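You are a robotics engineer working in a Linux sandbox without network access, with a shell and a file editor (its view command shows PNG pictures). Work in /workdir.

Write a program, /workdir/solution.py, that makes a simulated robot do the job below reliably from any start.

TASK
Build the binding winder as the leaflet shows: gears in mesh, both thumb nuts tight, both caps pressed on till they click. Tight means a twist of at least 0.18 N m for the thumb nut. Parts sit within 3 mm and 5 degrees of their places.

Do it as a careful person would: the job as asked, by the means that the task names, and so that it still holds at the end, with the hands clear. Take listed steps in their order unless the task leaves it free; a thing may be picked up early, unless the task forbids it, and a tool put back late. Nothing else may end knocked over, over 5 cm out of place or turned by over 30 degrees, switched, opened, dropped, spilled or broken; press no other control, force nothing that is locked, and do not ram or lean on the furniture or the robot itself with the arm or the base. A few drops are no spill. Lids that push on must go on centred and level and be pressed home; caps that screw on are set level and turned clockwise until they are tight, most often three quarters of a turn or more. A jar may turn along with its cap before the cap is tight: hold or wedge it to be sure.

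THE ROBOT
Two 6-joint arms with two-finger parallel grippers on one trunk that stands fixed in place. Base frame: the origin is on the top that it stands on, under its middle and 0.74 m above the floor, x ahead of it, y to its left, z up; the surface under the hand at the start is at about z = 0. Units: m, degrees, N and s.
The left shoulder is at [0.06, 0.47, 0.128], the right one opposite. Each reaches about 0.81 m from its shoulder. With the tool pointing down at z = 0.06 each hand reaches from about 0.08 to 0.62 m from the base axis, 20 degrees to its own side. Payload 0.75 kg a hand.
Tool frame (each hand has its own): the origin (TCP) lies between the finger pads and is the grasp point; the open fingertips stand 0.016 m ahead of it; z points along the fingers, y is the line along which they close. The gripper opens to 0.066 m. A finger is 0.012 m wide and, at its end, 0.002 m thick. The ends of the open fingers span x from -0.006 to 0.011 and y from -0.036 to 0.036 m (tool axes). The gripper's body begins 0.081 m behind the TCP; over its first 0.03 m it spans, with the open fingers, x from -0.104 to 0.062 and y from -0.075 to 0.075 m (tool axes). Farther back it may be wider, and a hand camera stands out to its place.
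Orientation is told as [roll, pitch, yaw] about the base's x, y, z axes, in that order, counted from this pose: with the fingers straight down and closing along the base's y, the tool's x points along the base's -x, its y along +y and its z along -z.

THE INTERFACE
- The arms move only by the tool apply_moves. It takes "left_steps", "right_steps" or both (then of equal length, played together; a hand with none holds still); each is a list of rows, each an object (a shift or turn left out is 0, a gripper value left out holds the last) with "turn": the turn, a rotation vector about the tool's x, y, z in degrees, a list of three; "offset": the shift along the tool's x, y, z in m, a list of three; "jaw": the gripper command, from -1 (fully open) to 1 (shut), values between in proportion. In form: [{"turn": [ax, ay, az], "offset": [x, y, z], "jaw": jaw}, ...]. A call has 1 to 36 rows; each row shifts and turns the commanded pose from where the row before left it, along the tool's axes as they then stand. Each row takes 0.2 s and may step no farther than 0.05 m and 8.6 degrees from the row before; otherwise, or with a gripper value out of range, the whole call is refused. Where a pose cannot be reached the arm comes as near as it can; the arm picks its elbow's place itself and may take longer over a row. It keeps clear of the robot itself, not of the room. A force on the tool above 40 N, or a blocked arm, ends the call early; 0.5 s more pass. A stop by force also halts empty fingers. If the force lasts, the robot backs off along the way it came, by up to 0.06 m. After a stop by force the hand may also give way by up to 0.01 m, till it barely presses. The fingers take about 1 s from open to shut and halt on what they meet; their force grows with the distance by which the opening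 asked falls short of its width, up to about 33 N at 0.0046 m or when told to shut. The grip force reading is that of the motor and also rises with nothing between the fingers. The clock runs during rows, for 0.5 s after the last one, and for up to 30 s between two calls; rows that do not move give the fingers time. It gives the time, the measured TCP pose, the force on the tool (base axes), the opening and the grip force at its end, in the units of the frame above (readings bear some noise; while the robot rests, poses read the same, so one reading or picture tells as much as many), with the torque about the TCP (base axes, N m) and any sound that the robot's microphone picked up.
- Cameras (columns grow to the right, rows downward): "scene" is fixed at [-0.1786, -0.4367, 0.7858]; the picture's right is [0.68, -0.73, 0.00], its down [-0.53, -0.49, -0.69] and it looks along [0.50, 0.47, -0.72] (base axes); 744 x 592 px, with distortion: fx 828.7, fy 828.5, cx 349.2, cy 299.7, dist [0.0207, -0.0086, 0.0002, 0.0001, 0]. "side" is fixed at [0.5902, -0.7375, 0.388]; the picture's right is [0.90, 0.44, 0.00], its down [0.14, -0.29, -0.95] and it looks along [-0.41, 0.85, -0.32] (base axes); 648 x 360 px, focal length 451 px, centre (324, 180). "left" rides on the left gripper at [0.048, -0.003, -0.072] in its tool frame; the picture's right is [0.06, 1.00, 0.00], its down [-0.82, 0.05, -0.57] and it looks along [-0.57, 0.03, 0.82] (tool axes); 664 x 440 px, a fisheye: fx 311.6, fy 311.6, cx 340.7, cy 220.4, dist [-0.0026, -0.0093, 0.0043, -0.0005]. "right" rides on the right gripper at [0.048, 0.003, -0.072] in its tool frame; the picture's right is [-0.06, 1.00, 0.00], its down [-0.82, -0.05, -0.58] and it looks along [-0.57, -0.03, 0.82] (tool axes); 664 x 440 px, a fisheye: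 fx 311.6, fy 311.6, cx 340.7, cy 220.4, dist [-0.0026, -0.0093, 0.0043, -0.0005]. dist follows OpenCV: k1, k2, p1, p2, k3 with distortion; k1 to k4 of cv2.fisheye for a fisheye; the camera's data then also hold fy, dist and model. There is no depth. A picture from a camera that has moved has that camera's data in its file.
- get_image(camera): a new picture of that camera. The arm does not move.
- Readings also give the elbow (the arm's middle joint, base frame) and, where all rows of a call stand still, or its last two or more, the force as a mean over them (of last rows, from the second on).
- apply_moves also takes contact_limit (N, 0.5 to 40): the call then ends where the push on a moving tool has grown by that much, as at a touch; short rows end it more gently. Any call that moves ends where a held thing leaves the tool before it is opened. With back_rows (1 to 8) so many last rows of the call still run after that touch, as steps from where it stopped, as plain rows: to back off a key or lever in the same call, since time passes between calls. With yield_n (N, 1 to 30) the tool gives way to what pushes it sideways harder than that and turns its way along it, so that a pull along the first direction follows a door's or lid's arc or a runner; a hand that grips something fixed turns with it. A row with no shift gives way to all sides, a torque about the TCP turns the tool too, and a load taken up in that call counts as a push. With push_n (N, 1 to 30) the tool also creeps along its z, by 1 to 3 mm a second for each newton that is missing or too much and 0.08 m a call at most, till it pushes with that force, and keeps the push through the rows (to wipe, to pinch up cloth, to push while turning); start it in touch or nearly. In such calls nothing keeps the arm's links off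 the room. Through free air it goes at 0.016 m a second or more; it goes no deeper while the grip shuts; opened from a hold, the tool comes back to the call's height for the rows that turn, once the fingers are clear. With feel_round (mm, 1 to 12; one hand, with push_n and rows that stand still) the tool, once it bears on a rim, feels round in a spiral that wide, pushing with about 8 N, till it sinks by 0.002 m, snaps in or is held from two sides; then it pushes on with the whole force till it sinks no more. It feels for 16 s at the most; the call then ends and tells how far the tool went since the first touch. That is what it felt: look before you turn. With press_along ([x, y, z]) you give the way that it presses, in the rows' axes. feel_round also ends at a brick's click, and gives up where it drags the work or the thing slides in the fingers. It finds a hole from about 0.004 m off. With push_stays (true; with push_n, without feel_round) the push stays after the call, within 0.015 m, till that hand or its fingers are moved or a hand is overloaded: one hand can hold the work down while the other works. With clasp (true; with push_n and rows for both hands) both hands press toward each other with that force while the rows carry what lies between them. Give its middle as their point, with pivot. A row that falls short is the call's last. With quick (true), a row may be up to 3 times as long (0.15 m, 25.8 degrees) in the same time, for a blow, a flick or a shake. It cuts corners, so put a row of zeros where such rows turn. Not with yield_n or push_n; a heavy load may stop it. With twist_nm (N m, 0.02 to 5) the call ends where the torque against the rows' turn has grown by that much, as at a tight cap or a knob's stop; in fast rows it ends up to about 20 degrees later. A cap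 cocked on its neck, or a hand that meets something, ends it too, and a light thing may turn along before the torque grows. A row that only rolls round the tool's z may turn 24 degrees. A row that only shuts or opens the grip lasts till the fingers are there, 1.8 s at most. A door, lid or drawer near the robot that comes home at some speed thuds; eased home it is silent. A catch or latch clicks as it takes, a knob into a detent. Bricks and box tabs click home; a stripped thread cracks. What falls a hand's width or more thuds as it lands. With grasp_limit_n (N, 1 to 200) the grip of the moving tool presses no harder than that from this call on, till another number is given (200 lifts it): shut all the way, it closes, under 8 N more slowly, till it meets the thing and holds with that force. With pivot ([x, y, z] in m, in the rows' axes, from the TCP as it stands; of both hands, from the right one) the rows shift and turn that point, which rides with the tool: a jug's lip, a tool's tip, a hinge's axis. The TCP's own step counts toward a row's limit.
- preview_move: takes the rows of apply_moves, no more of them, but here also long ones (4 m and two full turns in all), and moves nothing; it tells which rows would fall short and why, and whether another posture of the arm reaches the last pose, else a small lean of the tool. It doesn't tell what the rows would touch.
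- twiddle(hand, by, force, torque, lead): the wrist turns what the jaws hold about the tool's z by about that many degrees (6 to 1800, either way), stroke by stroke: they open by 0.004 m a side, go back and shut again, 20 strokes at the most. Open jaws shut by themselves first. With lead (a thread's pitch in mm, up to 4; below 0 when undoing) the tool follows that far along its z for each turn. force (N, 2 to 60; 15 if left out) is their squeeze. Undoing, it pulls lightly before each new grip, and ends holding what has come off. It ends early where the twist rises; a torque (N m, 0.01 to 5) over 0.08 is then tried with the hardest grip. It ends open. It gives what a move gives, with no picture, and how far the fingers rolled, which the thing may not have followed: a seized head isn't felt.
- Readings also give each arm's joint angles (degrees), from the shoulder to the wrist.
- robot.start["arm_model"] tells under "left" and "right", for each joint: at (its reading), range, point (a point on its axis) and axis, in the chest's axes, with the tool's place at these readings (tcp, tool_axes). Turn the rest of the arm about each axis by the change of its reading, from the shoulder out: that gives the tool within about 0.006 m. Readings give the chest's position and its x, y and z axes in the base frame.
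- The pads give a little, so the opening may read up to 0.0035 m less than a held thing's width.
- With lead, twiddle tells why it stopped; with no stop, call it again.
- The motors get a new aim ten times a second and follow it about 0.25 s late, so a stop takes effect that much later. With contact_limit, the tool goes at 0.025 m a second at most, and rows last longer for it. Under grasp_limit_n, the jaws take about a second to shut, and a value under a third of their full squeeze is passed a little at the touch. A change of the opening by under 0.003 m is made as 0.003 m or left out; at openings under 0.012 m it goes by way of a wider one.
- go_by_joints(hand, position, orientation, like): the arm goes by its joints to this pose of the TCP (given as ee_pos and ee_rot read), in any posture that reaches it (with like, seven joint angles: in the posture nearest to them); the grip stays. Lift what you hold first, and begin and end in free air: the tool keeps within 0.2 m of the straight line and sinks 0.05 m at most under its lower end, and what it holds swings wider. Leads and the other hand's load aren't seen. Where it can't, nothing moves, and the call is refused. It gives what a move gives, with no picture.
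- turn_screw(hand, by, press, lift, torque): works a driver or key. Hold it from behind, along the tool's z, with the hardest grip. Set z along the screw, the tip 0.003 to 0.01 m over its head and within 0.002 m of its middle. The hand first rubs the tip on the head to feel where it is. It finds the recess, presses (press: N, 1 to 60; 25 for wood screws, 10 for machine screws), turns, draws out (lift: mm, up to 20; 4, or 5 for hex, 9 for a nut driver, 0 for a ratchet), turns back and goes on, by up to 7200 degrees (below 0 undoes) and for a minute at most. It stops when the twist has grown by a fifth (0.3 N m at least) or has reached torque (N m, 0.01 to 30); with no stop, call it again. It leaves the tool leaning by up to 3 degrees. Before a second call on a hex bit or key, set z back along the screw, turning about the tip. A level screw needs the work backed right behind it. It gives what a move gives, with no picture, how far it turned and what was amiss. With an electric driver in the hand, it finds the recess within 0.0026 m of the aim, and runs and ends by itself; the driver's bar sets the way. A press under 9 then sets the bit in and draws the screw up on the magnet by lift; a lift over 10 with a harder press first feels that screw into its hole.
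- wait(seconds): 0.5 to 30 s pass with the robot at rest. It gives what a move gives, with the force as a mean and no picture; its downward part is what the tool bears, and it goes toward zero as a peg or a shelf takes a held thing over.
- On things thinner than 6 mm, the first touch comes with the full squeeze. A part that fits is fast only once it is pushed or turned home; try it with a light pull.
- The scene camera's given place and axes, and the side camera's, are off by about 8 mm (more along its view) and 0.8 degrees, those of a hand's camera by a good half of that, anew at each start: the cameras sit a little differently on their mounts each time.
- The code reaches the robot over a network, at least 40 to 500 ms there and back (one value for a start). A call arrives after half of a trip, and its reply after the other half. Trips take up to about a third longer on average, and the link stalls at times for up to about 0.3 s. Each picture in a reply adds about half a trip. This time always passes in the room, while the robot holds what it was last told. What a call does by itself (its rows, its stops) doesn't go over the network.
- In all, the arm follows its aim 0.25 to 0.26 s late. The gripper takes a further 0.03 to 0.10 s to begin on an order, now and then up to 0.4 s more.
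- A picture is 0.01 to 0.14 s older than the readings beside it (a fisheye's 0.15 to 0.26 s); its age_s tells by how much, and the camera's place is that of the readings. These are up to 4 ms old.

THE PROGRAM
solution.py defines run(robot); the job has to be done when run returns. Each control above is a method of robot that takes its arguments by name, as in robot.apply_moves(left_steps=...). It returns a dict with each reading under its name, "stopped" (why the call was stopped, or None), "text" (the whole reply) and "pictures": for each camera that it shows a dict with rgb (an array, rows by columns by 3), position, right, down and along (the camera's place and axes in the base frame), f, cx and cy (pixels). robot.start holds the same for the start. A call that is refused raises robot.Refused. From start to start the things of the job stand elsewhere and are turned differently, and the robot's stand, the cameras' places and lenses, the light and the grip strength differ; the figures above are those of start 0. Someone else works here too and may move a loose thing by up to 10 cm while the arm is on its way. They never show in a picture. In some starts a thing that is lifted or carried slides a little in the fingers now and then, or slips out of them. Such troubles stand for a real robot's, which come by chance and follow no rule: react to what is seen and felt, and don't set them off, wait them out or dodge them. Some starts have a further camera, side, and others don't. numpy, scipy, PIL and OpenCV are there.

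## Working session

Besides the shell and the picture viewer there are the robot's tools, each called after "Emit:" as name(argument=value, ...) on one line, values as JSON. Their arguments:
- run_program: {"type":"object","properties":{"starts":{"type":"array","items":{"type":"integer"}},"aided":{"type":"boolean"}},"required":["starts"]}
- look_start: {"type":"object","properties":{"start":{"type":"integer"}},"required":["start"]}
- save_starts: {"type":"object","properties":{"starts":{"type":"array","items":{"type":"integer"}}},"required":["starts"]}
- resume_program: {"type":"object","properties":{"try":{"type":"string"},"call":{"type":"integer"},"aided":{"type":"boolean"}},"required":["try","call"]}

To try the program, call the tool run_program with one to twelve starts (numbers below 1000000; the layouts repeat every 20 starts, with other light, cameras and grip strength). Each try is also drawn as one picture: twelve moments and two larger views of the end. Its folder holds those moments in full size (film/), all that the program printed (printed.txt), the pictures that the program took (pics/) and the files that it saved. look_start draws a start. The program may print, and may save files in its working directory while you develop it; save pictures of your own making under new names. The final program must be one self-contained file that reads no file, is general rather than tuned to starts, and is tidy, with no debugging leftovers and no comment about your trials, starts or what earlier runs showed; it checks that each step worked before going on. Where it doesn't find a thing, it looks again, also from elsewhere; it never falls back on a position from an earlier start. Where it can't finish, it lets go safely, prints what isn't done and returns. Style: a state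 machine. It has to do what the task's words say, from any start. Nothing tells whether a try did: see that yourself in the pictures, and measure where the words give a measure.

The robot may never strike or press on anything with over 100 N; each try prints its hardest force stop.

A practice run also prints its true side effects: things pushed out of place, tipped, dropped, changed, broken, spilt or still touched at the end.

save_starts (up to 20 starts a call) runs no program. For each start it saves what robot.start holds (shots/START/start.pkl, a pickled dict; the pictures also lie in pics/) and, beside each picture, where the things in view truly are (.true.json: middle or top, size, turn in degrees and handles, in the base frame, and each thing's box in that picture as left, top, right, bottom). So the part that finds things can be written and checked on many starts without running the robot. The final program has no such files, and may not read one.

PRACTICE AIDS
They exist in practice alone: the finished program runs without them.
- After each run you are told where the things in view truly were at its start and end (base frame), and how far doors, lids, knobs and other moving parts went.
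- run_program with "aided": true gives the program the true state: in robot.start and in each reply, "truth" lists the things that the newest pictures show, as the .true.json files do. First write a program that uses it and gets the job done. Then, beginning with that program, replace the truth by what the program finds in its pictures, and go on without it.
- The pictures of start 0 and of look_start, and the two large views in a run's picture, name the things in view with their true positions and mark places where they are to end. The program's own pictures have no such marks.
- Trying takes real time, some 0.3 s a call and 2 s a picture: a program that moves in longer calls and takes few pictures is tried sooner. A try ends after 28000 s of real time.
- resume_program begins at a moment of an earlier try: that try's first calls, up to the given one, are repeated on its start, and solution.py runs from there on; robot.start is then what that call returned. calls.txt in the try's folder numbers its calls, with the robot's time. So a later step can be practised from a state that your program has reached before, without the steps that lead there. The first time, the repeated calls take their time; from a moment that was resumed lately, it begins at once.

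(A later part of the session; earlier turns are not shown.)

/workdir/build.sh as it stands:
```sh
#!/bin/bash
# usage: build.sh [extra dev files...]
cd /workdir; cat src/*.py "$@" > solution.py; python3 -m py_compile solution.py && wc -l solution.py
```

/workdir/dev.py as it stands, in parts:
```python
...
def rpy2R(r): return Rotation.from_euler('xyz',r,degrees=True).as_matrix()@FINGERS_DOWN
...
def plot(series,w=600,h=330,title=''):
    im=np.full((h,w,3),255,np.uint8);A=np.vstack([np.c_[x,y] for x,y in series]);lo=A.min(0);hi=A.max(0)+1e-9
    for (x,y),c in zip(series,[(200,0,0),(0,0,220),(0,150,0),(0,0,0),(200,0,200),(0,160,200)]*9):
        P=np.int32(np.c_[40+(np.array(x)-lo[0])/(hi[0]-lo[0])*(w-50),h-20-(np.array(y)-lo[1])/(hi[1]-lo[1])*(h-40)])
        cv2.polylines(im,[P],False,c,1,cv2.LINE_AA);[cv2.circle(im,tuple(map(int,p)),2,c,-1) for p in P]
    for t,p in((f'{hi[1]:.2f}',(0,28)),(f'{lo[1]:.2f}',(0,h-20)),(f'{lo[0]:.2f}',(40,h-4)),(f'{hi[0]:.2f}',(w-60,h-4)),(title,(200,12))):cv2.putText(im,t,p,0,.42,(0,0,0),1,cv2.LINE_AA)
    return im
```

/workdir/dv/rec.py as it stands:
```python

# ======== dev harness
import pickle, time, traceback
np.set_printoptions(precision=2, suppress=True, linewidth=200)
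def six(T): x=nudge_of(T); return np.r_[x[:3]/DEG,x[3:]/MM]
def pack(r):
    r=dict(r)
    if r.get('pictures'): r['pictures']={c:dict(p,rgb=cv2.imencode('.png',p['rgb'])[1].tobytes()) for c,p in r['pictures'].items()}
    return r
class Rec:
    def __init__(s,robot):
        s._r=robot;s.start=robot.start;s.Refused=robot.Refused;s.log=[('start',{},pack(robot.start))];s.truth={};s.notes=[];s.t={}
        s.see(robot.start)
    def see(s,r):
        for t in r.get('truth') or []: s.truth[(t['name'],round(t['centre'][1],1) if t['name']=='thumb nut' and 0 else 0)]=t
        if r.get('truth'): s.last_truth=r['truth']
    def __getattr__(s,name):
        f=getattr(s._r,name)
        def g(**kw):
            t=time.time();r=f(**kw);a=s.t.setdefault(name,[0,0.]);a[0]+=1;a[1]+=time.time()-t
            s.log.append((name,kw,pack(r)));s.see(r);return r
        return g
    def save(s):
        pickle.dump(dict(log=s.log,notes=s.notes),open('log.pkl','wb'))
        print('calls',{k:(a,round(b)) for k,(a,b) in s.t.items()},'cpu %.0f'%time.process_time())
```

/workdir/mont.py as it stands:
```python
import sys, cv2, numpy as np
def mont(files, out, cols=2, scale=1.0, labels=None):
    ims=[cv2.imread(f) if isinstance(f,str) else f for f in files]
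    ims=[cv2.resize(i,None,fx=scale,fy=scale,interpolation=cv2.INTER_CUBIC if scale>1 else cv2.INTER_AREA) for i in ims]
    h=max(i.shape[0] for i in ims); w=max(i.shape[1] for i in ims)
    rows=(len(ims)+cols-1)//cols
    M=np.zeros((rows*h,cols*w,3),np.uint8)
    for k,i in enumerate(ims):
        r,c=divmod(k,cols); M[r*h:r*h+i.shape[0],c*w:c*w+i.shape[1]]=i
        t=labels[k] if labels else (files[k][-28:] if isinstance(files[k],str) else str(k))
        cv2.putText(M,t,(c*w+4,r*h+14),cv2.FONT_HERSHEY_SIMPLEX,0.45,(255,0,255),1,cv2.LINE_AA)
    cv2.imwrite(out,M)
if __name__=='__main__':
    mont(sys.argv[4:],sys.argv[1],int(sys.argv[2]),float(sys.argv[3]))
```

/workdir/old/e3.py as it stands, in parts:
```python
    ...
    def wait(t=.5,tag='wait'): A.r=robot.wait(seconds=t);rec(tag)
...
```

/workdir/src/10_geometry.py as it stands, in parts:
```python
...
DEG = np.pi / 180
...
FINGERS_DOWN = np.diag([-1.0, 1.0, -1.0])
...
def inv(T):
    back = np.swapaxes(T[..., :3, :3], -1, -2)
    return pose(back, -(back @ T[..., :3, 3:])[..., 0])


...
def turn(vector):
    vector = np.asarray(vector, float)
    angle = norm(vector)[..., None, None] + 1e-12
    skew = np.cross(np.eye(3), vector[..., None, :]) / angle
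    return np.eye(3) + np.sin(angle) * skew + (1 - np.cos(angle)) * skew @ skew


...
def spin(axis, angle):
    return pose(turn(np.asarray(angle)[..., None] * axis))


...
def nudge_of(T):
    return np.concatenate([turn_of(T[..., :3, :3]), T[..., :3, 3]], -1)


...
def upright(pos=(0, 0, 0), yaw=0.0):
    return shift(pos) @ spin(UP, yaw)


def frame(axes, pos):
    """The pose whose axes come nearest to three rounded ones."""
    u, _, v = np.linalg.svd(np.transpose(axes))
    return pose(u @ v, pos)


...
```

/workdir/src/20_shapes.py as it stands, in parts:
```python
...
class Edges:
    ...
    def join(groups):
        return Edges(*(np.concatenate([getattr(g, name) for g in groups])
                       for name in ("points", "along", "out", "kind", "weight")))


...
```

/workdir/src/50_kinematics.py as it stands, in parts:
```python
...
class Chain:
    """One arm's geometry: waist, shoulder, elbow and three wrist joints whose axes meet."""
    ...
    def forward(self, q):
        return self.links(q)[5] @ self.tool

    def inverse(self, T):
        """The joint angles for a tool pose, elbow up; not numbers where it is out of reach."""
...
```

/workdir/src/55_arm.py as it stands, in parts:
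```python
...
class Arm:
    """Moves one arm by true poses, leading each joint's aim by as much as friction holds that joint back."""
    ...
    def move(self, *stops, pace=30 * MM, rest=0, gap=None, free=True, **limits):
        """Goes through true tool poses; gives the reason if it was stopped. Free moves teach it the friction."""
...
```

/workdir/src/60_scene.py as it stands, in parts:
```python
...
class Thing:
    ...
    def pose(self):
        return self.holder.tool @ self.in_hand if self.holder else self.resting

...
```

Emit:
run_program(starts=[0], aided=true)

```text
start 0: the program ran to its end; ended at 217 s after 138 calls; force stops 0; side effects: none; picture: runs/006_start0/film.png
truly, at the start (base frame, m): large gear middle [0.214, -0.177, 0.038], turned 16.0 degrees; small gear middle [0.15, -0.028, 0.031], turned -98.0 degrees; middle gear middle [0.181, 0.042, 0.02], turned 102.0 degrees; bridge plate middle [0.445, 0.05, 0.028], turned -90.0 degrees; crank middle [0.36, -0.305, 0.032], turned -117.0 degrees; binding reel middle [0.367, 0.302, 0.024], turned -153.0 degrees; thumb nut middle [0.499, 0.248, 0.02], turned 1.0 degrees; thumb nut middle [0.358, -0.137, 0.02], turned 152.0 degrees; crank cap middle [0.461, -0.119, 0.019], turned 110.0 degrees; reel cap middle [0.371, 0.231, 0.019], turned -102.0 degrees; winder base middle [0.305, 0.05, 0.041], turned -90.0 degrees; grey project board middle [0.35, 0.05, 0.012], turned -90.0 degrees; turned star flag middle [0.395, -0.394, 0.001], its own corners [[0.422, -0.432, 0.001], [0.42, -0.356, 0.001], [0.322, -0.394, 0.0], [0.322, -0.394, 0.0]], 100% lying open; turned holly flag middle [0.267, -0.396, 0.001], its own corners [[0.291, -0.435, 0.001], [0.294, -0.36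, 0.001], [0.193, -0.393, 0.0], [0.193, -0.393, 0.0]], 100% lying open; turned deer flag middle [0.394, -0.505, 0.001], its own corners [[0.42, -0.543, 0.001], [0.42, -0.467, 0.001], [0.32, -0.505, 0.001], [0.32, -0.505, 0.001]], 100% lying open; winder leaflet middle [0.629, 0.033, 0.133], turned -91.0 degrees
truly, at the end (base frame, m): large gear middle [0.305, -0.002, 0.056], turned 0.0 degrees; small gear middle [0.15, -0.028, 0.031], turned -98.0 degrees; middle gear middle [0.181, 0.042, 0.02], turned 102.0 degrees; bridge plate middle [0.445, 0.05, 0.028], turned -90.0 degrees; crank middle [0.36, -0.305, 0.032], turned -117.0 degrees; binding reel middle [0.367, 0.302, 0.024], turned -153.0 degrees; thumb nut middle [0.499, 0.248, 0.02], turned 1.0 degrees; thumb nut middle [0.358, -0.137, 0.02], turned 152.0 degrees; crank cap middle [0.461, -0.119, 0.019], turned 110.0 degrees; reel cap middle [0.371, 0.231, 0.019], turned -102.0 degrees; winder base middle [0.305, 0.05, 0.041], turned -90.0 degrees; grey project board middle [0.35, 0.05, 0.012], turned -90.0 degrees; turned holly flag middle [0.267, -0.396, 0.001], its own corners [[0.291, -0.435, 0.001], [0.294, -0.36, 0.001], [0.193, -0.393, 0.0], [0.193, -0.393, 0.0]], 100% lying open; turned star flag middle [0.395, -0.394, 0.001], its own corners [[0.422, -0.432, 0.001], [0.42, -0.356, 0.001], [0.322, -0.394, 0.0], [0.322, -0.394, 0.0]], 100% lying open; winder leaflet middle [0.629, 0.033, 0.133], turned -91.0 degrees; turned deer flag middle [0.394, -0.505, 0.001], its own corners [[0.42, -0.543, 0.001], [0.42, -0.467, 0.001], [0.32, -0.505, 0.001], [0.32, -0.505, 0.001]], 100% lying open
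opped in row 2 (right hand): the force on the tool changed by as much as was asked; the commanded pose now lies on the row's line, as far along as the tool got [-0.33  0.16  0.04 -0.33 -0.42 16.04] [ 0.1  2.2 -0.8]
10 stopped in row 3 (right hand): the force on the tool changed by as much as was asked; the commanded pose now lies on the row's line, as far along as the tool got [-0.24  0.18  0.05 -0.65 -0.38 14.64] [-4.2 -6.6 -3.3]
3 stopped in row 3 (right hand): the force on the tool changed by as much as was asked; the commanded pose now lies on the row's line, as far along as the tool got [-0.11  0.11 -0.03 -0.33 -0.41 11.74] [-3.1 -3.4 -4.6]
-1.5 stopped in row 2 (right hand): the force on the tool changed by as much as was asked; the commanded pose now lies on the row's line, as far along as the tool got [-0.12  0.11 -0.03 -0.13 -0.21 11.64] [1.9 4.8 0.9]
look 125 right True [ 0.   -0.01 -0.01 -0.16 -0.28  0.2 ]
inhand 0.88 [ 0.02 -0.09  0.03  0.04 -0.    0.01] world [ -0.05  -0.01  -0.42 307.91  -4.6   41.15]
look 128 right True [-0.06  0.01 -0.01 -0.03 -0.01  0.06]
end 0.45357142857142857 [ 0.52 -2.21  0.14  0.05 -0.44  8.65]
4 stopped in row 2 (right hand): the force on the tool changed by as much as was asked; the commanded pose now lies on the row's line, as far along as the tool got [252.3  -79.25  42.07] [-1.  -0.5 -0.3]
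10 stopped in row 7 (right hand): the force on the tool changed by as much as was asked; the commanded pose now lies on the row's line, as far along as the tool got [260.26 -77.26  41.82] [1.7 2.5 1.5]
20 stopped in row 6 (right hand): the force on the tool changed by as much as was asked; the commanded pose now lies on the row's line, as far along as the tool got [260.19 -76.13  41.44] [1.  2.3 0.2]
look 136 right True [ 0.07  0.    0.    0.54  0.05 -0.07]
base [  0.     0.    -0.31 308.37  47.1   12.  ]
every row is in reach
clock: 217.2
left_ee_pos: [0.2925, 0.3053, 0.1818]
left_ee_rot: [-0.1, -1.0, -0.7]
left_wrist_force: [-0.6, 0.5, 0.4]
left_torque: [0.0, 0.0, -0.01]
left_finger_gap: 0.0661
left_gripper_force: 0.0
left_joint angles: [35.6, -13.8, 0.0, 113.7, -0.4, 79.2, 35.0]
left_elbow: [0.0489, 0.478, 0.4338]
right_ee_pos: [0.3003, -0.0991, 0.1362]
right_ee_rot: [-1.4, 0.9, -0.2]
right_wrist_force: [6.1, 9.4, 0.8]
right_torque: [-0.01, 0.05, 0.0]
right_finger_gap: 0.0661
right_gripper_force: 0.0
right_joint an
calls {'apply_moves': (122, 197), 'get_image': (14, 24), 'preview_move': (1, 0), 'go_by_joints': (1, 1)} cpu 3
```

```bash
cd /workdir; cut -c1-260 runs/006_start0/printed.txt | head -50
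```

```text
look 3 left True [ 1.18 -0.37 -0.24  1.88  5.08  1.12]
look 5 left True [0.05 0.02 0.01 3.64 3.15 1.49]
look 7 left True [ 0.01 -0.04  0.01  0.43 -0.25  0.24]
look 9 right True [-1.56  1.59 -2.31  2.85 -1.64  0.45]
look 11 right True [-0.28  0.15 -0.01 -9.78 -5.25 -2.87]
look 13 right True [ 0.26  0.04 -0.02 -0.13  0.89 -0.07]
stand [ -2.15   2.42 -15.22  -0.27   7.88   0.13]
board [  0.     0.    -0.47 353.18  46.68   0.  ] base [  0.    -0.    -0.39 308.76  47.1   12.  ]
0 arr [ 0.52 -0.1   1.21] n 6 [0.76 0.19 0.17] desc [-0.17 -0.92 -0.42] [-0.66 -0.32 -0.32] [ 0.69  0.38 -0.46] None
1 arr [-0.26 -1.74  0.27] n 6 [ 0.15  0.42 -0.36] desc [-0.59  0.41 -0.94] [ 0.78 -0.09 -0.16] None
2 arr [-0.72  0.69  1.14] n 2 [-0.21 -0.02 -0.68] desc [0.34 0.07 0.11] [ 0.07  0.22 -0.47] [ 0.4  -0.4   0.22] None
3 arr [-1.08 -0.95  0.27] n 4 [-0.23 -0.18 -0.55] desc [ 0.18 -0.49  0.64] [ 0.4  -0.2   0.54] None
4 arr [ 0.87 -0.1   0.5 ] n 6 [-0.42  0.74 -0.99] desc [-0.17 -0.52  0.99] [-0.57 -0.4   0.99] [-0.2   0.1   0.29] None
5 arr [-1.28  0.28  0.28] n 6 [-0.39  0.16 -0.35] desc [-0.08  0.36  1.24] [-0.26  0.04 -1.07] None
6 arr [-0.89 -0.6  -0.39] n 3 [-0.29 -0.08 -0.1 ] desc [ 1.34 -1.68  1.96] [ 0.26 -0.72  2.78] [ 0.85 -1.12  2.16] None
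7 arr [1.42 0.09 1.11] n 6 [-0.02  0.4  -1.04] desc [-0.05 -0.68  1.02] [-0.12 -0.47  1.12] None
8 arr [-0.88 -0.54  0.75] n 5 [-0.16  0.18 -0.55] desc [ 0.24 -0.22 -0.05] [ 0.04 -0.24 -0.55] [ 0.23 -0.03 -1.15] None
9 arr [ 0.17 -0.16 -0.34] n 6 [ 0.58 -0.12  1.05] desc [ 0.67 -0.24  3.55] [-3.04  0.6  -0.38] None
lead [[ 0.06  0.55  0.17 -0.04  0.16  0.03]
 [-0.14 -0.95  0.01 -0.11 -0.13 -0.05]]
look 101 right True [ 0.01 -0.06 -0.01  0.68 -0.17  0.25]
gear 0.8989547038327527 [  -0.1     0.08   15.11  215.44 -178.92   11.81]
gap 0.0189 33.1 [ 1.9  4.1 -0.4]
look 108 right True [ 0.    0.11 -0.04 -0.33 -0.12  0.02]
inhand 0.92 [-0.18  0.05  0.01 -0.14 -0.4   0.36] world [  -0.21    0.1    15.17  215.49 -179.4    12.05]
None
look 110 right True [-0.05 -0.15 -0.01  0.56 -0.1  -0.31]
inhand 0.90 [-0.01  0.01  0.01  0.03  0.   -0.05] world [  -0.46    0.19   15.02  214.92 -180.56   70.79]
None
look 112 right True [ 0.1   0.03  0.05 -0.32  0.29  0.52]
inhand 0.88 [ 0.01 -0.04  0.01 -0.09  0.01  0.26] world [ -0.22   0.05  -0.27 306.62  -5.41  56.26]
look 119 right True [-0.03 -0.01 -0.   -0.17  0.26 -0.14]
inhand 0.87 [ 0.01 -0.05  0.03  0.02  0.01 -0.03] world [ -0.47  -0.27  -0.32 309.3   -3.55  54.41]
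rel [-0.47 -0.27  0.07  1.13  0.82 24.41]
21 stopped in row 3 (right hand): the force on the tool changed by as much as was asked; the commanded pose now lies on the row's line, as far along as the tool got [-0.35  0.26  0.04 -0.38 -0.34 16.34] [ 1.2  1.4 -1.2]
18 stopped in row 2 (right hand): the force on the tool changed by as much as was asked; the commanded pose now lies on the row's line, as far along as the tool got [-0.33  0.16  0.04 -0.33 -0.42 16.04] [ 0.1  2.2 -0.8]
10 stopped in row 3 (right hand): the force on the tool changed by as much as was asked; the commanded pose now lies on the row's line, as far along as the tool got [-0.24  0.18  0.05 -0.65 -0.38 14.64] [-4.2 -6.6 -3.3]
3 stopped in row 3 (right hand): the force on the tool changed by as much as was asked; the commanded pose now lies on the row's line, as far along as the tool got [-0.11  0.11 -0.03 -0.33 -0.41 11.74] [-3.1 -3.4 -4.6]
-1.5 stopped in row 2 (right hand): the force on the tool changed by as much as was asked; the commanded pose now lies on the row's line, as far along as the tool got [-0.12  0.11 -0.03 -0.13 -0.21 11.64] [1.9 4.8 0.9]
look 125 right True [ 0.   -0.01 -0.01 -0.16 -0.28  0.2 ]
inhand 0.88 [ 0.02 -0.09  0.03  0.04 -0.    0.01] world [ -0.05  -0.01  -0.42 307.91  -4.6   41.15]
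look 128 right True [-0.06  0.01 -0.01 -0.03 -0.01  0.06]
end 0.45357142857142857 [ 0.52 -2.21  0.14  0.05 -0.44  8.65]
4 stopped in row 2 (right hand): the force on the tool changed by as much as was asked; the commanded pose now lies on the row's line, as far along as the tool got [252.3  -79.25  42.07] [-1.  -0.5 -0.3]
10 stopped in row 7 (right hand): the force on the tool changed by as much as was asked; the commanded pose now lies on the row's line, as far along as the tool got [260.26 -77.26  41.82] [1.7 2.5 1.5]
20 stopped in row 6 (right hand): the force on the tool changed by as much as was asked; the commanded pose now lies on the row's line, as far along as the tool got [260.19 -76.13  41.44] [1.  2.3 0.2]
look 136 right True [ 0.07  0.    0.    0.54  0.05 -0.07]
base [  0.     0.    -0.31 308.37  47.1   12.  ]
every row is in reach
clock: 217.2
```

View /workdir/runs/006_start0/film.png

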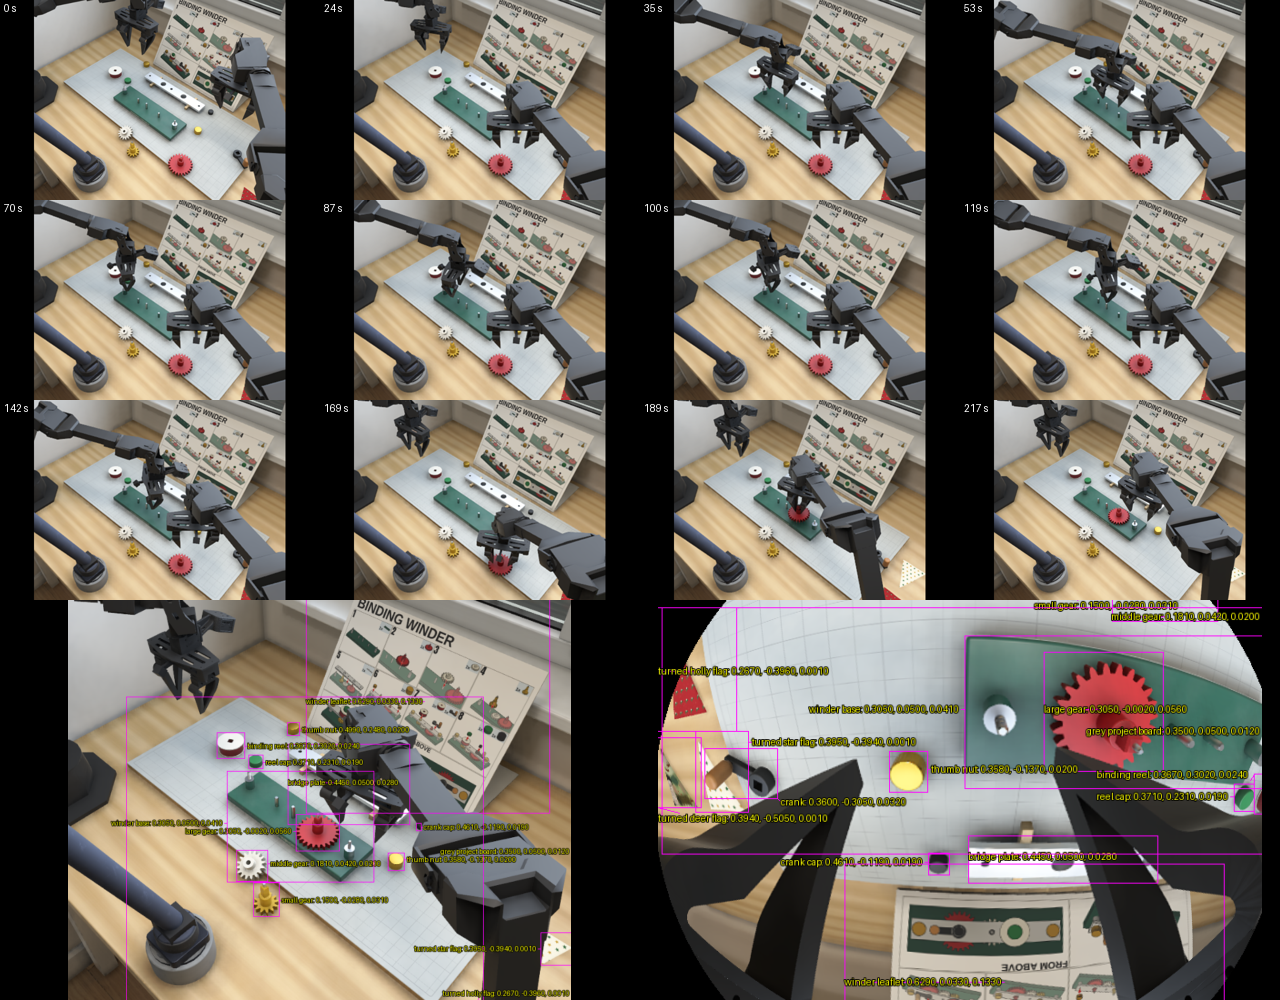

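```bash
cd /workdir; cat >> dev.py <<'E'
def load(run):
    f=glob.glob(f'/workdir/runs/{run}*/log.pkl') if not str(run).startswith('/') else [run]
    D=pickle.load(open(f[0],'rb'))
    return D
def unpack(r):
    r=dict(r)
    if r.get('pictures'): r['pictures']={c:dict(p,rgb=cv2.imdecode(np.frombuffer(p['rgb'],np.uint8),1)) for c,p in r['pictures'].items()}
    return r
def readpose(r,side): return pose(rpy2R(r[side+'_ee_rot']),r[side+'_ee_pos'])
def joint_log(D,side):
    st=D['log'][0][2];ch=Chain(st['arm_model'][side],frame(st['chest axes'],st['chest position']));C=readpose(st,side);out=[]
    for i,(n,kw,r) in enumerate(D['log']):
        if n=='apply_moves' and side+'_steps' in kw:
            for row in kw[side+'_steps']: C=C@pose(turn(np.array(row.get('turn',[0,0,0]))*DEG),row.get('offset',[0,0,0]))
            out.append((i,len(kw[side+'_steps']),ch.inverse(C)/DEG,ch.inverse(readpose(r,side))/DEG,r))
    return out
E
cat > t.py <<'E'
from dev import *
D=load('006');J=joint_log(D,'left')
for a,b in list(zip(J,J[1:]))[2:48]:
    print('%3d %2d'%(b[0],b[1]),' | '.join('%5.2f>%5.2f dq%6.2f'%((a[2]-a[3])[j],(b[2]-b[3])[j],(b[3]-a[3])[j]) for j in (0,1,2,3,4)))
E
python3 t.py
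```

```text
 14 13 -0.12> 0.23 dq 28.55 |  0.49> 0.71 dq 18.61 | -0.61> 0.08 dq-19.04 | -0.25>-0.27 dq -0.19 |  0.37> 0.10 dq  0.25
 15  3  0.23> 0.21 dq  0.03 |  0.71> 0.68 dq  0.24 |  0.08>-0.14 dq  0.86 | -0.27>-0.02 dq -0.01 |  0.10> 0.14 dq -0.88
 16  3  0.21> 0.20 dq  0.01 |  0.68>-0.49 dq  0.01 | -0.14>-0.68 dq -0.03 | -0.02> 0.00 dq  0.00 |  0.14> 0.03 dq  0.02
 17  3  0.20> 0.16 dq  0.04 | -0.49>-0.46 dq -0.05 | -0.68>-0.43 dq -0.34 |  0.00> 0.07 dq -0.04 |  0.03>-0.03 dq  0.03
 18  3  0.16> 0.10 dq  0.07 | -0.46> 0.62 dq  0.11 | -0.43> 0.06 dq  0.00 |  0.07> 0.12 dq -0.05 | -0.03>-0.01 dq -0.02
 19  3  0.10> 0.07 dq  0.02 |  0.62> 0.36 dq  0.25 |  0.06> 0.13 dq -0.07 |  0.12> 0.06 dq -0.38 | -0.01> 0.02 dq  0.52
 20  3  0.07> 0.06 dq  0.01 |  0.36>-0.51 dq -0.02 |  0.13>-0.39 dq -0.27 |  0.06> 0.27 dq  0.00 |  0.02>-0.04 dq  0.06
 21  3  0.06>-0.07 dq  0.13 | -0.51> 0.50 dq  0.25 | -0.39> 0.15 dq  0.12 |  0.27> 0.32 dq  0.09 | -0.04> 0.02 dq -0.32
 22  3 -0.07>-0.09 dq  0.01 |  0.50> 0.64 dq -0.04 |  0.15>-0.11 dq  0.44 |  0.32>-0.16 dq -0.00 |  0.02> 0.28 dq -0.40
 23  3 -0.09>-0.07 dq -0.02 |  0.64> 0.38 dq  0.32 | -0.11> 0.22 dq -0.08 | -0.16> 0.06 dq -0.38 |  0.28>-0.12 dq  0.02
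 24  7 -0.07> 0.12 dq  3.91 |  0.38> 0.16 dq 11.11 |  0.22> 0.68 dq-20.20 |  0.06> 0.20 dq  0.69 | -0.12>-0.24 dq  8.59
 25  3  0.12> 0.16 dq -0.04 |  0.16> 0.29 dq  0.09 |  0.68> 0.34 dq  0.78 |  0.20> 0.11 dq -0.39 | -0.24>-0.04 dq -0.49
 26  3  0.16> 0.13 dq  0.02 |  0.29> 0.05 dq  0.24 |  0.34> 0.34 dq -0.00 |  0.11> 0.17 dq  0.24 | -0.04>-0.13 dq -0.02
 27  3  0.13> 0.13 dq  0.01 |  0.05>-0.68 dq  0.09 |  0.34>-0.40 dq -0.39 |  0.17> 0.01 dq -0.04 | -0.13> 0.09 dq  0.39
 28  3  0.13> 0.11 dq  0.01 | -0.68>-0.71 dq -0.09 | -0.40>-0.03 dq -0.37 |  0.01> 0.03 dq -0.01 |  0.09>-0.15 dq  0.23
 29  3  0.11>-0.16 dq -0.00 | -0.71>-0.69 dq -0.08 | -0.03> 0.55 dq  0.24 |  0.03> 0.21 dq -0.23 | -0.15>-0.23 dq -0.14
 30  3 -0.16>-0.16 dq -0.00 | -0.69>-0.71 dq  0.02 |  0.55> 0.49 dq  0.18 |  0.21> 0.29 dq  0.05 | -0.23>-0.26 dq -0.06
 31  3 -0.16>-0.16 dq -0.00 | -0.71> 0.23 dq  0.11 |  0.49> 0.38 dq  0.51 |  0.29> 0.18 dq  0.18 | -0.26>-0.28 dq -0.54
 32  3 -0.16>-0.07 dq -0.08 |  0.23> 0.28 dq  0.02 |  0.38> 0.32 dq  0.39 |  0.18> 0.15 dq -0.07 | -0.28>-0.04 dq -0.77
 33 12 -0.07>-0.20 dq -1.63 |  0.28> 0.50 dq -6.70 |  0.32> 0.21 dq  8.95 |  0.15> 0.20 dq  0.14 | -0.04>-0.20 dq -2.61
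 34  3 -0.20>-0.14 dq -0.07 |  0.50> 0.48 dq  0.16 |  0.21> 0.30 dq  0.60 |  0.20> 0.14 dq -0.07 | -0.20>-0.13 dq -1.16
 35  3 -0.14>-0.14 dq  0.01 |  0.48> 0.43 dq  0.06 |  0.30> 0.22 dq  0.17 |  0.14> 0.17 dq  0.17 | -0.13>-0.05 dq -0.09
 36  2 -0.14>-0.10 dq -0.04 |  0.43> 0.48 dq  0.02 |  0.22> 0.20 dq  0.21 |  0.17> 0.13 dq -0.04 | -0.05>-0.07 dq -0.33
 37  3 -0.10>-0.11 dq  0.01 |  0.48> 0.25 dq  0.31 |  0.20> 0.46 dq  0.01 |  0.13> 0.24 dq  0.02 | -0.07>-0.42 dq  0.01
 38  3 -0.11>-0.13 dq  0.02 |  0.25> 0.25 dq  0.13 |  0.46> 0.53 dq  0.04 |  0.24> 0.31 dq -0.04 | -0.42>-0.36 dq -0.26
 39  8 -0.13>-0.21 dq -6.59 |  0.25> 0.42 dq-15.20 |  0.53> 0.34 dq 21.13 |  0.31>-0.03 dq  0.34 | -0.36>-0.11 dq -6.08
 40  3 -0.21>-0.18 dq -0.03 |  0.42> 0.42 dq  0.22 |  0.34> 0.34 dq  0.54 | -0.03>-0.27 dq -0.00 | -0.11>-0.14 dq -0.76
 41  3 -0.18>-0.21 dq  0.03 |  0.42> 0.32 dq  0.09 |  0.34> 0.26 dq  0.08 | -0.27> 0.02 dq -0.51 | -0.14>-0.10 dq -0.04
 42  3 -0.21>-0.20 dq -0.02 |  0.32>-0.79 dq  0.04 |  0.26>-0.11 dq -0.40 |  0.02> 0.23 dq  0.15 | -0.10> 0.04 dq  0.11
 43  3 -0.20>-0.19 dq -0.01 | -0.79> 0.41 dq  0.04 | -0.11> 0.23 dq  0.20 |  0.23> 0.15 dq  0.08 |  0.04> 0.23 dq  0.05
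 44  3 -0.19>-0.17 dq -0.02 |  0.41> 0.36 dq  0.20 |  0.23> 0.47 dq  0.08 |  0.15>-0.11 dq -0.00 |  0.23>-0.30 dq -0.28
 45  4 -0.17>-0.12 dq -0.05 |  0.36> 0.43 dq  0.18 |  0.47> 0.44 dq  0.37 | -0.11>-0.12 dq -0.00 | -0.30>-0.21 dq -0.56
 46 10 -0.12> 0.25 dq  3.80 |  0.43> 0.36 dq  6.84 |  0.44> 0.61 dq-12.08 | -0.12>-0.16 dq  0.03 | -0.21>-0.32 dq  5.23
 47  3  0.25> 0.09 dq  0.16 |  0.36> 0.43 dq  0.18 |  0.61> 0.34 dq  0.75 | -0.16> 0.22 dq  0.22 | -0.32> 0.07 dq -0.99
 48  3  0.09> 0.09 dq  0.00 |  0.43> 0.39 dq  0.03 |  0.34> 0.25 dq  0.09 |  0.22>-0.01 dq -0.47 |  0.07> 0.17 dq  0.09
 49  3  0.09> 0.07 dq  0.02 |  0.39>-0.85 dq  0.01 |  0.25>-0.29 dq -0.08 | -0.01> 0.35 dq -0.02 |  0.17> 0.10 dq  0.16
 50  3  0.07> 0.07 dq -0.00 | -0.85>-0.86 dq -0.02 | -0.29>-0.04 dq -0.34 |  0.35> 0.34 dq  0.04 |  0.10>-0.07 dq  0.17
 51  3  0.07> 0.08 dq -0.01 | -0.86> 0.25 dq  0.20 | -0.04> 0.21 dq  0.29 |  0.34> 0.12 dq  0.22 | -0.07>-0.03 dq -0.04
 52  3  0.08> 0.02 dq  0.06 |  0.25>-0.91 dq -0.06 |  0.21>-0.22 dq -0.14 |  0.12> 0.10 dq -0.31 | -0.03> 0.06 dq  0.14
 53  2  0.02>-0.06 dq  0.08 | -0.91> 0.35 dq  0.01 | -0.22> 0.40 dq -0.01 |  0.10> 0.14 dq -0.04 |  0.06>-0.13 dq -0.31
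 54  3 -0.06>-0.10 dq  0.05 |  0.35> 0.38 dq  0.11 |  0.40> 0.48 dq  0.22 |  0.14>-0.04 dq -0.02 | -0.13>-0.27 dq -0.24
 55  3 -0.10>-0.11 dq -0.11 |  0.38> 0.33 dq  0.19 |  0.48> 0.56 dq  0.24 | -0.04>-0.26 dq  0.08 | -0.27>-0.42 dq -0.32
 56 12 -0.11>-0.14 dq -2.84 |  0.33> 0.55 dq -6.38 |  0.56> 0.28 dq  7.48 | -0.26> 0.10 dq  0.41 | -0.42>-0.29 dq -1.41
 57  3 -0.14>-0.09 dq -0.05 |  0.55> 0.54 dq  0.20 |  0.28> 0.25 dq  0.61 |  0.10>-0.37 dq -0.06 | -0.29> 0.02 dq -1.34
 58  3 -0.09>-0.07 dq -0.02 |  0.54> 0.50 dq  0.04 |  0.25> 0.16 dq  0.09 | -0.37> 0.07 dq -0.47 |  0.02> 0.17 dq  0.09
 59  3 -0.07>-0.06 dq -0.01 |  0.50>-0.69 dq -0.26 |  0.16>-0.40 dq  0.12 |  0.07>-0.03 dq  0.62 |  0.17> 0.30 dq -0.04
```

```bash
cd /workdir; cat > dv/h.py <<'E'
def down(x,y,z,yaw=0,pitch=0): return upright((x,y,z),yaw*DEG)@spin(Y,pitch*DEG)@pose(FINGERS_DOWN)
def run(robot):
    R=Rec(robot)
    try: exp(R)
    except Exception: print(traceback.format_exc())
    R.save()
E
cat > dv/x2.py <<'E'
def exp(R):
    A={s:Arm(R,s) for s in('left','right')};rng=np.random.default_rng(0)
    A['right'].move(down(.3,-.15,.12,20));A['left'].move(down(.3,.15,.12,-20))
    q0={s:a.aim.copy() for s,a in A.items()};d={s:np.zeros(6) for s in A}
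    for k in range(42):
        rows={}
        for s,a in A.items():
            amp=np.array([.3,1.,.8,.4,.5,.4])
            step=rng.choice([.3,1,1.5],6)*amp*np.where(rng.random(6)<.5+.15*-d[s]/amp,1,-1);d[s]=d[s]+step
            aim=q0[s]+d[s]*DEG;x=nudge_of(inv(a.chain.forward(a.aim))@a.chain.forward(aim));a.aim=aim
            rows[s+'_steps']=[{'turn':(x[:3]/DEG).tolist(),'offset':x[3:].tolist()}]
        R.apply_moves(**rows)
        for t in (.5,.5)+((2,) if k%3==0 else ()):R.wait(seconds=t)
E
./build.sh dv/rec.py dv/h.py dv/x2.py
```

```text
1037 solution.py
```

Emit:
run_program(starts=[1,2,3,4], aided=true)

```text
start 1: the program ran to its end; ended at 190 s after 142 calls; force stops 0; side effects: none; picture: runs/007_start1/film.png
truly, at the start (base frame, m): large gear middle [0.265, -0.195, 0.038], turned -168.0 degrees; small gear middle [0.23, 0.463, 0.043], turned -40.0 degrees; middle gear middle [0.21, 0.29, 0.023], turned 154.0 degrees; bridge plate middle [0.445, 0.1, 0.028], turned -90.0 degrees; crank middle [0.37, -0.262, 0.032], turned 158.0 degrees; binding reel middle [0.417, 0.385, 0.024], turned -105.0 degrees; thumb nut middle [0.456, 0.272, 0.02], turned -88.0 degrees; thumb nut middle [0.438, -0.113, 0.02], turned 44.0 degrees; crank cap middle [0.495, -0.039, 0.019], turned -56.0 degrees; reel cap middle [0.392, 0.238, 0.019], turned 102.0 degrees; winder base middle [0.305, 0.1, 0.041], turned -90.0 degrees; grey project board middle [0.35, 0.1, 0.012], turned -90.0 degrees; winder leaflet middle [0.625, 0.1, 0.133], turned -90.0 degrees; turned star flag middle [0.395, -0.344, 0.001], its own corners [[0.422, -0.382, 0.001], [0.42, -0.306, 0.001], [0.322, -0.344, 0.0], [0.322, -0.344, 0.0]], 100% lying open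; turned holly flag middle [0.267, -0.346, 0.001], its own corners [[0.291, -0.385, 0.001], [0.294, -0.31, 0.001], [0.193, -0.343, 0.0], [0.193, -0.343, 0.0]], 100% lying open; turned deer flag middle [0.394, -0.455, 0.001], its own corners [[0.42, -0.493, 0.001], [0.42, -0.417, 0.001], [0.32, -0.455, 0.001], [0.32, -0.455, 0.001]], 100% lying open
truly, at the end (base frame, m): large gear middle [0.265, -0.195, 0.038], turned -168.0 degrees; small gear middle [0.23, 0.463, 0.043], turned -40.0 degrees; middle gear middle [0.21, 0.29, 0.023], turned 154.0 degrees; bridge plate middle [0.445, 0.1, 0.028], turned -90.0 degrees; crank middle [0.37, -0.262, 0.032], turned 158.0 degrees; binding reel middle [0.417, 0.385, 0.024], turned -105.0 degrees; thumb nut middle [0.456, 0.272, 0.02], turned -88.0 degrees; thumb nut middle [0.438, -0.113, 0.02], turned 44.0 degrees; crank cap middle [0.495, -0.039, 0.019], turned -56.0 degrees; reel cap middle [0.392, 0.238, 0.019], turned 102.0 degrees; winder base middle [0.305, 0.1, 0.041], turned -90.0 degrees; grey project board middle [0.35, 0.1, 0.012], turned -90.0 degrees; turned holly flag middle [0.267, -0.346, 0.001], its own corners [[0.291, -0.385, 0.001], [0.294, -0.31, 0.001], [0.193, -0.343, 0.0], [0.193, -0.343, 0.0]], 100% lying open; turned star flag middle [0.395, -0.344, 0.001], its own corners [[0.422, -0.382, 0.001], [0.42, -0.306, 0.001], [0.322, -0.344, 0.0], [0.322, -0.344, 0.0]], 100% lying open; winder leaflet middle [0.625, 0.1, 0.133], turned -90.0 degrees; turned deer flag middle [0.394, -0.455, 0.001], its own corners [[0.42, -0.493, 0.001], [0.42, -0.417, 0.001], [0.32, -0.455, 0.001], [0.32, -0.455, 0.001]], 100% lying open
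calls {'apply_moves': (44, 67), 'wait': (98, 165)} cpu 1

start 2: the program ran to its end; ended at 185 s after 142 calls; force stops 0; side effects: none; picture: runs/007_start2/film.png
truly, at the start (base frame, m): large gear middle [0.278, -0.224, 0.038], turned -80.0 degrees; small gear middle [0.21, 0.418, 0.043], turned 127.0 degrees; middle gear middle [0.171, 0.327, 0.018], turned 175.0 degrees; bridge plate middle [0.445, 0.05, 0.028], turned -90.0 degrees; crank middle [0.379, -0.31, 0.032], turned -146.0 degrees; binding reel middle [0.346, 0.314, 0.024], turned 21.0 degrees; thumb nut middle [0.396, 0.183, 0.02], turned 164.0 degrees; thumb nut middle [0.405, -0.145, 0.02], turned 167.0 degrees; crank cap middle [0.497, -0.136, 0.019], turned 1.0 degrees; reel cap middle [0.467, 0.264, 0.019], turned -105.0 degrees; winder base middle [0.305, 0.05, 0.041], turned -90.0 degrees; grey project board middle [0.35, 0.05, 0.012], turned -90.0 degrees; winder leaflet middle [0.625, 0.05, 0.133], turned -90.0 degrees; turned star flag middle [0.395, -0.394, 0.001], its own corners [[0.422, -0.432, 0.001], [0.421, -0.356, 0.001], [0.322, -0.394, 0.0], [0.322, -0.394, 0.0]], 100% lying open; turned holly flag middle [0.267, -0.396, 0.001], its own corners [[0.291, -0.435, 0.001], [0.294, -0.36, 0.001], [0.194, -0.393, 0.0], [0.194, -0.393, 0.0]], 100% lying open
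truly, at the end (base frame, m): large gear middle [0.278, -0.224, 0.038], turned -80.0 degrees; small gear middle [0.21, 0.418, 0.043], turned 127.0 degrees; middle gear middle [0.171, 0.327, 0.018], turned 175.0 degrees; bridge plate middle [0.445, 0.05, 0.028], turned -90.0 degrees; crank middle [0.379, -0.31, 0.032], turned -146.0 degrees; binding reel middle [0.346, 0.314, 0.024], turned 21.0 degrees; thumb nut middle [0.396, 0.183, 0.02], turned 164.0 degrees; thumb nut middle [0.405, -0.145, 0.02], turned 167.0 degrees; crank cap middle [0.497, -0.136, 0.019], turned 1.0 degrees; reel cap middle [0.467, 0.264, 0.019], turned -105.0 degrees; winder base middle [0.305, 0.05, 0.041], turned -90.0 degrees; grey project board middle [0.35, 0.05, 0.012], turned -90.0 degrees; turned holly flag middle [0.267, -0.396, 0.001], its own corners [[0.291, -0.435, 0.001], [0.294, -0.36, 0.001], [0.194, -0.393, 0.0], [0.194, -0.393, 0.0]], 100% lying open; turned star flag middle [0.395, -0.394, 0.001], its own corners [[0.422, -0.432, 0.001], [0.421, -0.356, 0.001], [0.322, -0.394, 0.0], [0.322, -0.394, 0.0]], 100% lying open; winder leaflet middle [0.625, 0.05, 0.133], turned -90.0 degrees; turned deer flag middle [0.394, -0.505, 0.001], its own corners [[0.42, -0.543, 0.001], [0.42, -0.467, 0.001], [0.32, -0.505, 0.001], [0.32, -0.505, 0.001]], 100% lying open
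calls {'apply_moves': (44, 66), 'wait': (98, 159)} cpu 1

start 3: the program ran to its end; ended at 184 s after 142 calls; force stops 0; side effects: none; picture: runs/007_start3/film.png
truly, at the start (base frame, m): large gear middle [0.193, -0.187, 0.038], turned 3.0 degrees; small gear middle [0.292, 0.338, 0.043], turned -115.0 degrees; middle gear middle [0.192, 0.119, 0.023], turned 151.0 degrees; bridge plate middle [0.445, 0.05, 0.028], turned -90.0 degrees; crank middle [0.523, -0.225, 0.029], turned -172.0 degrees; binding reel middle [0.41, 0.407, 0.024], turned 32.0 degrees; thumb nut middle [0.375, 0.241, 0.02], turned -16.0 degrees; thumb nut middle [0.377, 0.007, 0.02], turned -95.0 degrees; crank cap middle [0.39, -0.141, 0.019], turned -122.0 degrees; reel cap middle [0.331, 0.234, 0.019], turned -178.0 degrees; winder base middle [0.305, 0.05, 0.041], turned -90.0 degrees; grey project board middle [0.35, 0.05, 0.012], turned -90.0 degrees; winder leaflet middle [0.625, 0.05, 0.133], turned -90.0 degrees; turned star flag middle [0.395, -0.394, 0.001], its own corners [[0.422, -0.432, 0.001], [0.42, -0.356, 0.001], [0.322, -0.394, 0.0], [0.322, -0.394, 0.0]], 100% lying open; turned holly flag middle [0.267, -0.396, 0.001], its own corners [[0.291, -0.435, 0.001], [0.294, -0.36, 0.001], [0.193, -0.393, 0.0], [0.193, -0.393, 0.0]], 100% lying open
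truly, at the end (base frame, m): large gear middle [0.193, -0.187, 0.038], turned 3.0 degrees; small gear middle [0.292, 0.338, 0.043], turned -115.0 degrees; middle gear middle [0.192, 0.119, 0.023], turned 151.0 degrees; bridge plate middle [0.445, 0.05, 0.028], turned -90.0 degrees; crank middle [0.523, -0.225, 0.029], turned -172.0 degrees; binding reel middle [0.41, 0.407, 0.024], turned 32.0 degrees; thumb nut middle [0.375, 0.241, 0.02], turned -16.0 degrees; thumb nut middle [0.377, 0.007, 0.02], turned -95.0 degrees; crank cap middle [0.39, -0.141, 0.019], turned -122.0 degrees; reel cap middle [0.331, 0.234, 0.019], turned -178.0 degrees; winder base middle [0.305, 0.05, 0.041], turned -90.0 degrees; grey project board middle [0.35, 0.05, 0.012], turned -90.0 degrees; turned holly flag middle [0.267, -0.396, 0.001], its own corners [[0.291, -0.435, 0.001], [0.294, -0.36, 0.001], [0.193, -0.393, 0.0], [0.193, -0.393, 0.0]], 100% lying open; turned star flag middle [0.395, -0.394, 0.001], its own corners [[0.422, -0.432, 0.001], [0.42, -0.356, 0.001], [0.322, -0.394, 0.0], [0.322, -0.394, 0.0]], 100% lying open; winder leaflet middle [0.625, 0.05, 0.133], turned -90.0 degrees; turned deer flag middle [0.394, -0.505, 0.001], its own corners [[0.42, -0.543, 0.001], [0.42, -0.467, 0.001], [0.32, -0.505, 0.001], [0.32, -0.505, 0.001]], 100% lying open
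calls {'apply_moves': (44, 68), 'wait': (98, 163)} cpu 1

start 4: the program ran to its end; ended at 176 s after 142 calls; force stops 0; side effects: none; picture: runs/007_start4/film.png
truly, at the start (base frame, m): large gear middle [0.175, -0.065, 0.035], turned -80.0 degrees; small gear middle [0.292, 0.45, 0.037], turned 20.0 degrees; middle gear middle [0.206, 0.407, 0.023], turned -91.0 degrees; bridge plate middle [0.445, 0.05, 0.028], turned -90.0 degrees; crank middle [0.374, -0.29, 0.032], turned -5.0 degrees; binding reel middle [0.42, 0.345, 0.024], turned -26.0 degrees; thumb nut middle [0.373, 0.231, 0.02], turned 144.0 degrees; thumb nut middle [0.381, 0.055, 0.02], turned -48.0 degrees; crank cap middle [0.442, -0.115, 0.019], turned 17.0 degrees; reel cap middle [0.456, 0.233, 0.019], turned 153.0 degrees; winder base middle [0.305, 0.05, 0.041], turned -90.0 degrees; grey project board middle [0.35, 0.05, 0.012], turned -90.0 degrees; winder leaflet middle [0.623, 0.056, 0.133], turned -90.0 degrees; turned star flag middle [0.395, -0.394, 0.001], its own corners [[0.422, -0.432, 0.001], [0.421, -0.356, 0.001], [0.322, -0.394, 0.0], [0.322, -0.394, 0.0]], 100% lying open; turned holly flag middle [0.267, -0.396, 0.001], its own corners [[0.291, -0.435, 0.001], [0.294, -0.36, 0.001], [0.194, -0.393, 0.0], [0.194, -0.393, 0.0]], 100% lying open
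truly, at the end (base frame, m): large gear middle [0.175, -0.065, 0.035], turned -80.0 degrees; small gear middle [0.292, 0.45, 0.037], turned 20.0 degrees; middle gear middle [0.206, 0.407, 0.023], turned -91.0 degrees; bridge plate middle [0.445, 0.05, 0.028], turned -90.0 degrees; crank middle [0.374, -0.29, 0.032], turned -5.0 degrees; binding reel middle [0.42, 0.345, 0.024], turned -26.0 degrees; thumb nut middle [0.373, 0.231, 0.02], turned 144.0 degrees; thumb nut middle [0.381, 0.055, 0.02], turned -48.0 degrees; crank cap middle [0.442, -0.115, 0.019], turned 17.0 degrees; reel cap middle [0.456, 0.233, 0.019], turned 153.0 degrees; winder base middle [0.305, 0.05, 0.041], turned -90.0 degrees; grey project board middle [0.35, 0.05, 0.012], turned -90.0 degrees; turned holly flag middle [0.267, -0.396, 0.001], its own corners [[0.291, -0.435, 0.001], [0.294, -0.36, 0.001], [0.194, -0.393, 0.0], [0.194, -0.393, 0.0]], 100% lying open; turned star flag middle [0.395, -0.394, 0.001], its own corners [[0.422, -0.432, 0.001], [0.421, -0.356, 0.001], [0.322, -0.394, 0.0], [0.322, -0.394, 0.0]], 100% lying open; winder leaflet middle [0.623, 0.056, 0.133], turned -90.0 degrees; turned deer flag middle [0.394, -0.505, 0.001], its own corners [[0.42, -0.543, 0.001], [0.42, -0.467, 0.001], [0.32, -0.505, 0.001], [0.32, -0.505, 0.001]], 100% lying open
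calls {'apply_moves': (44, 63), 'wait': (98, 152)} cpu 1
```

```bash
cd /workdir
cat > t.py <<'E'
from dev import *
def series(D,side):
    st=D['log'][0][2];ch=Chain(st['arm_model'][side],frame(st['chest axes'],st['chest position']));C=readpose(st,side);out=[]
    for i,(n,kw,r) in enumerate(D['log']):
        for row in kw.get(side+'_steps',[]): C=C@pose(turn(np.array(row.get('turn',[0,0,0]))*DEG),row.get('offset',[0,0,0]))
        q=ch.inverse(readpose(r,side))/DEG;qj=np.array(r[side+'_joint angles'])[ch.USED]
        out.append((r['clock'],n=='apply_moves',ch.inverse(C)/DEG,q,qj))
    return [np.array(a) for a in zip(*out[2:])]
if __name__=='__main__':
  ims=[]
  for s,side in((1,'left'),(3,'right')):
    t,m,c,q,qj=series(load(f'007_start{s}'),side);print(np.std(q-qj,0),np.diff(t)[:8]);q=(q+qj)/2
    for j in(0,1,2,3,4):
        k=slice(0,70);ims.append(plot([(t[k],c[k,j]),(t[k],q[k,j])],w=900,h=250,title=f'{s} {side} j{j}'))
  mont([ims[i] for i in(0,5,1,6,2,7,3,8,4,9)],'view/a.png',2)
E
cp t.py fr.py; python3 t.py
```

```text
[0.04 0.04 0.05 0.03 0.04 0.05] [1.  1.3 1.2 2.8 0.9 1.3 1.2 1. ]
[0.04 0.03 0.05 0.04 0.05 0.05] [1.  1.2 1.2 2.7 0.9 1.2 1.2 0.9]
```

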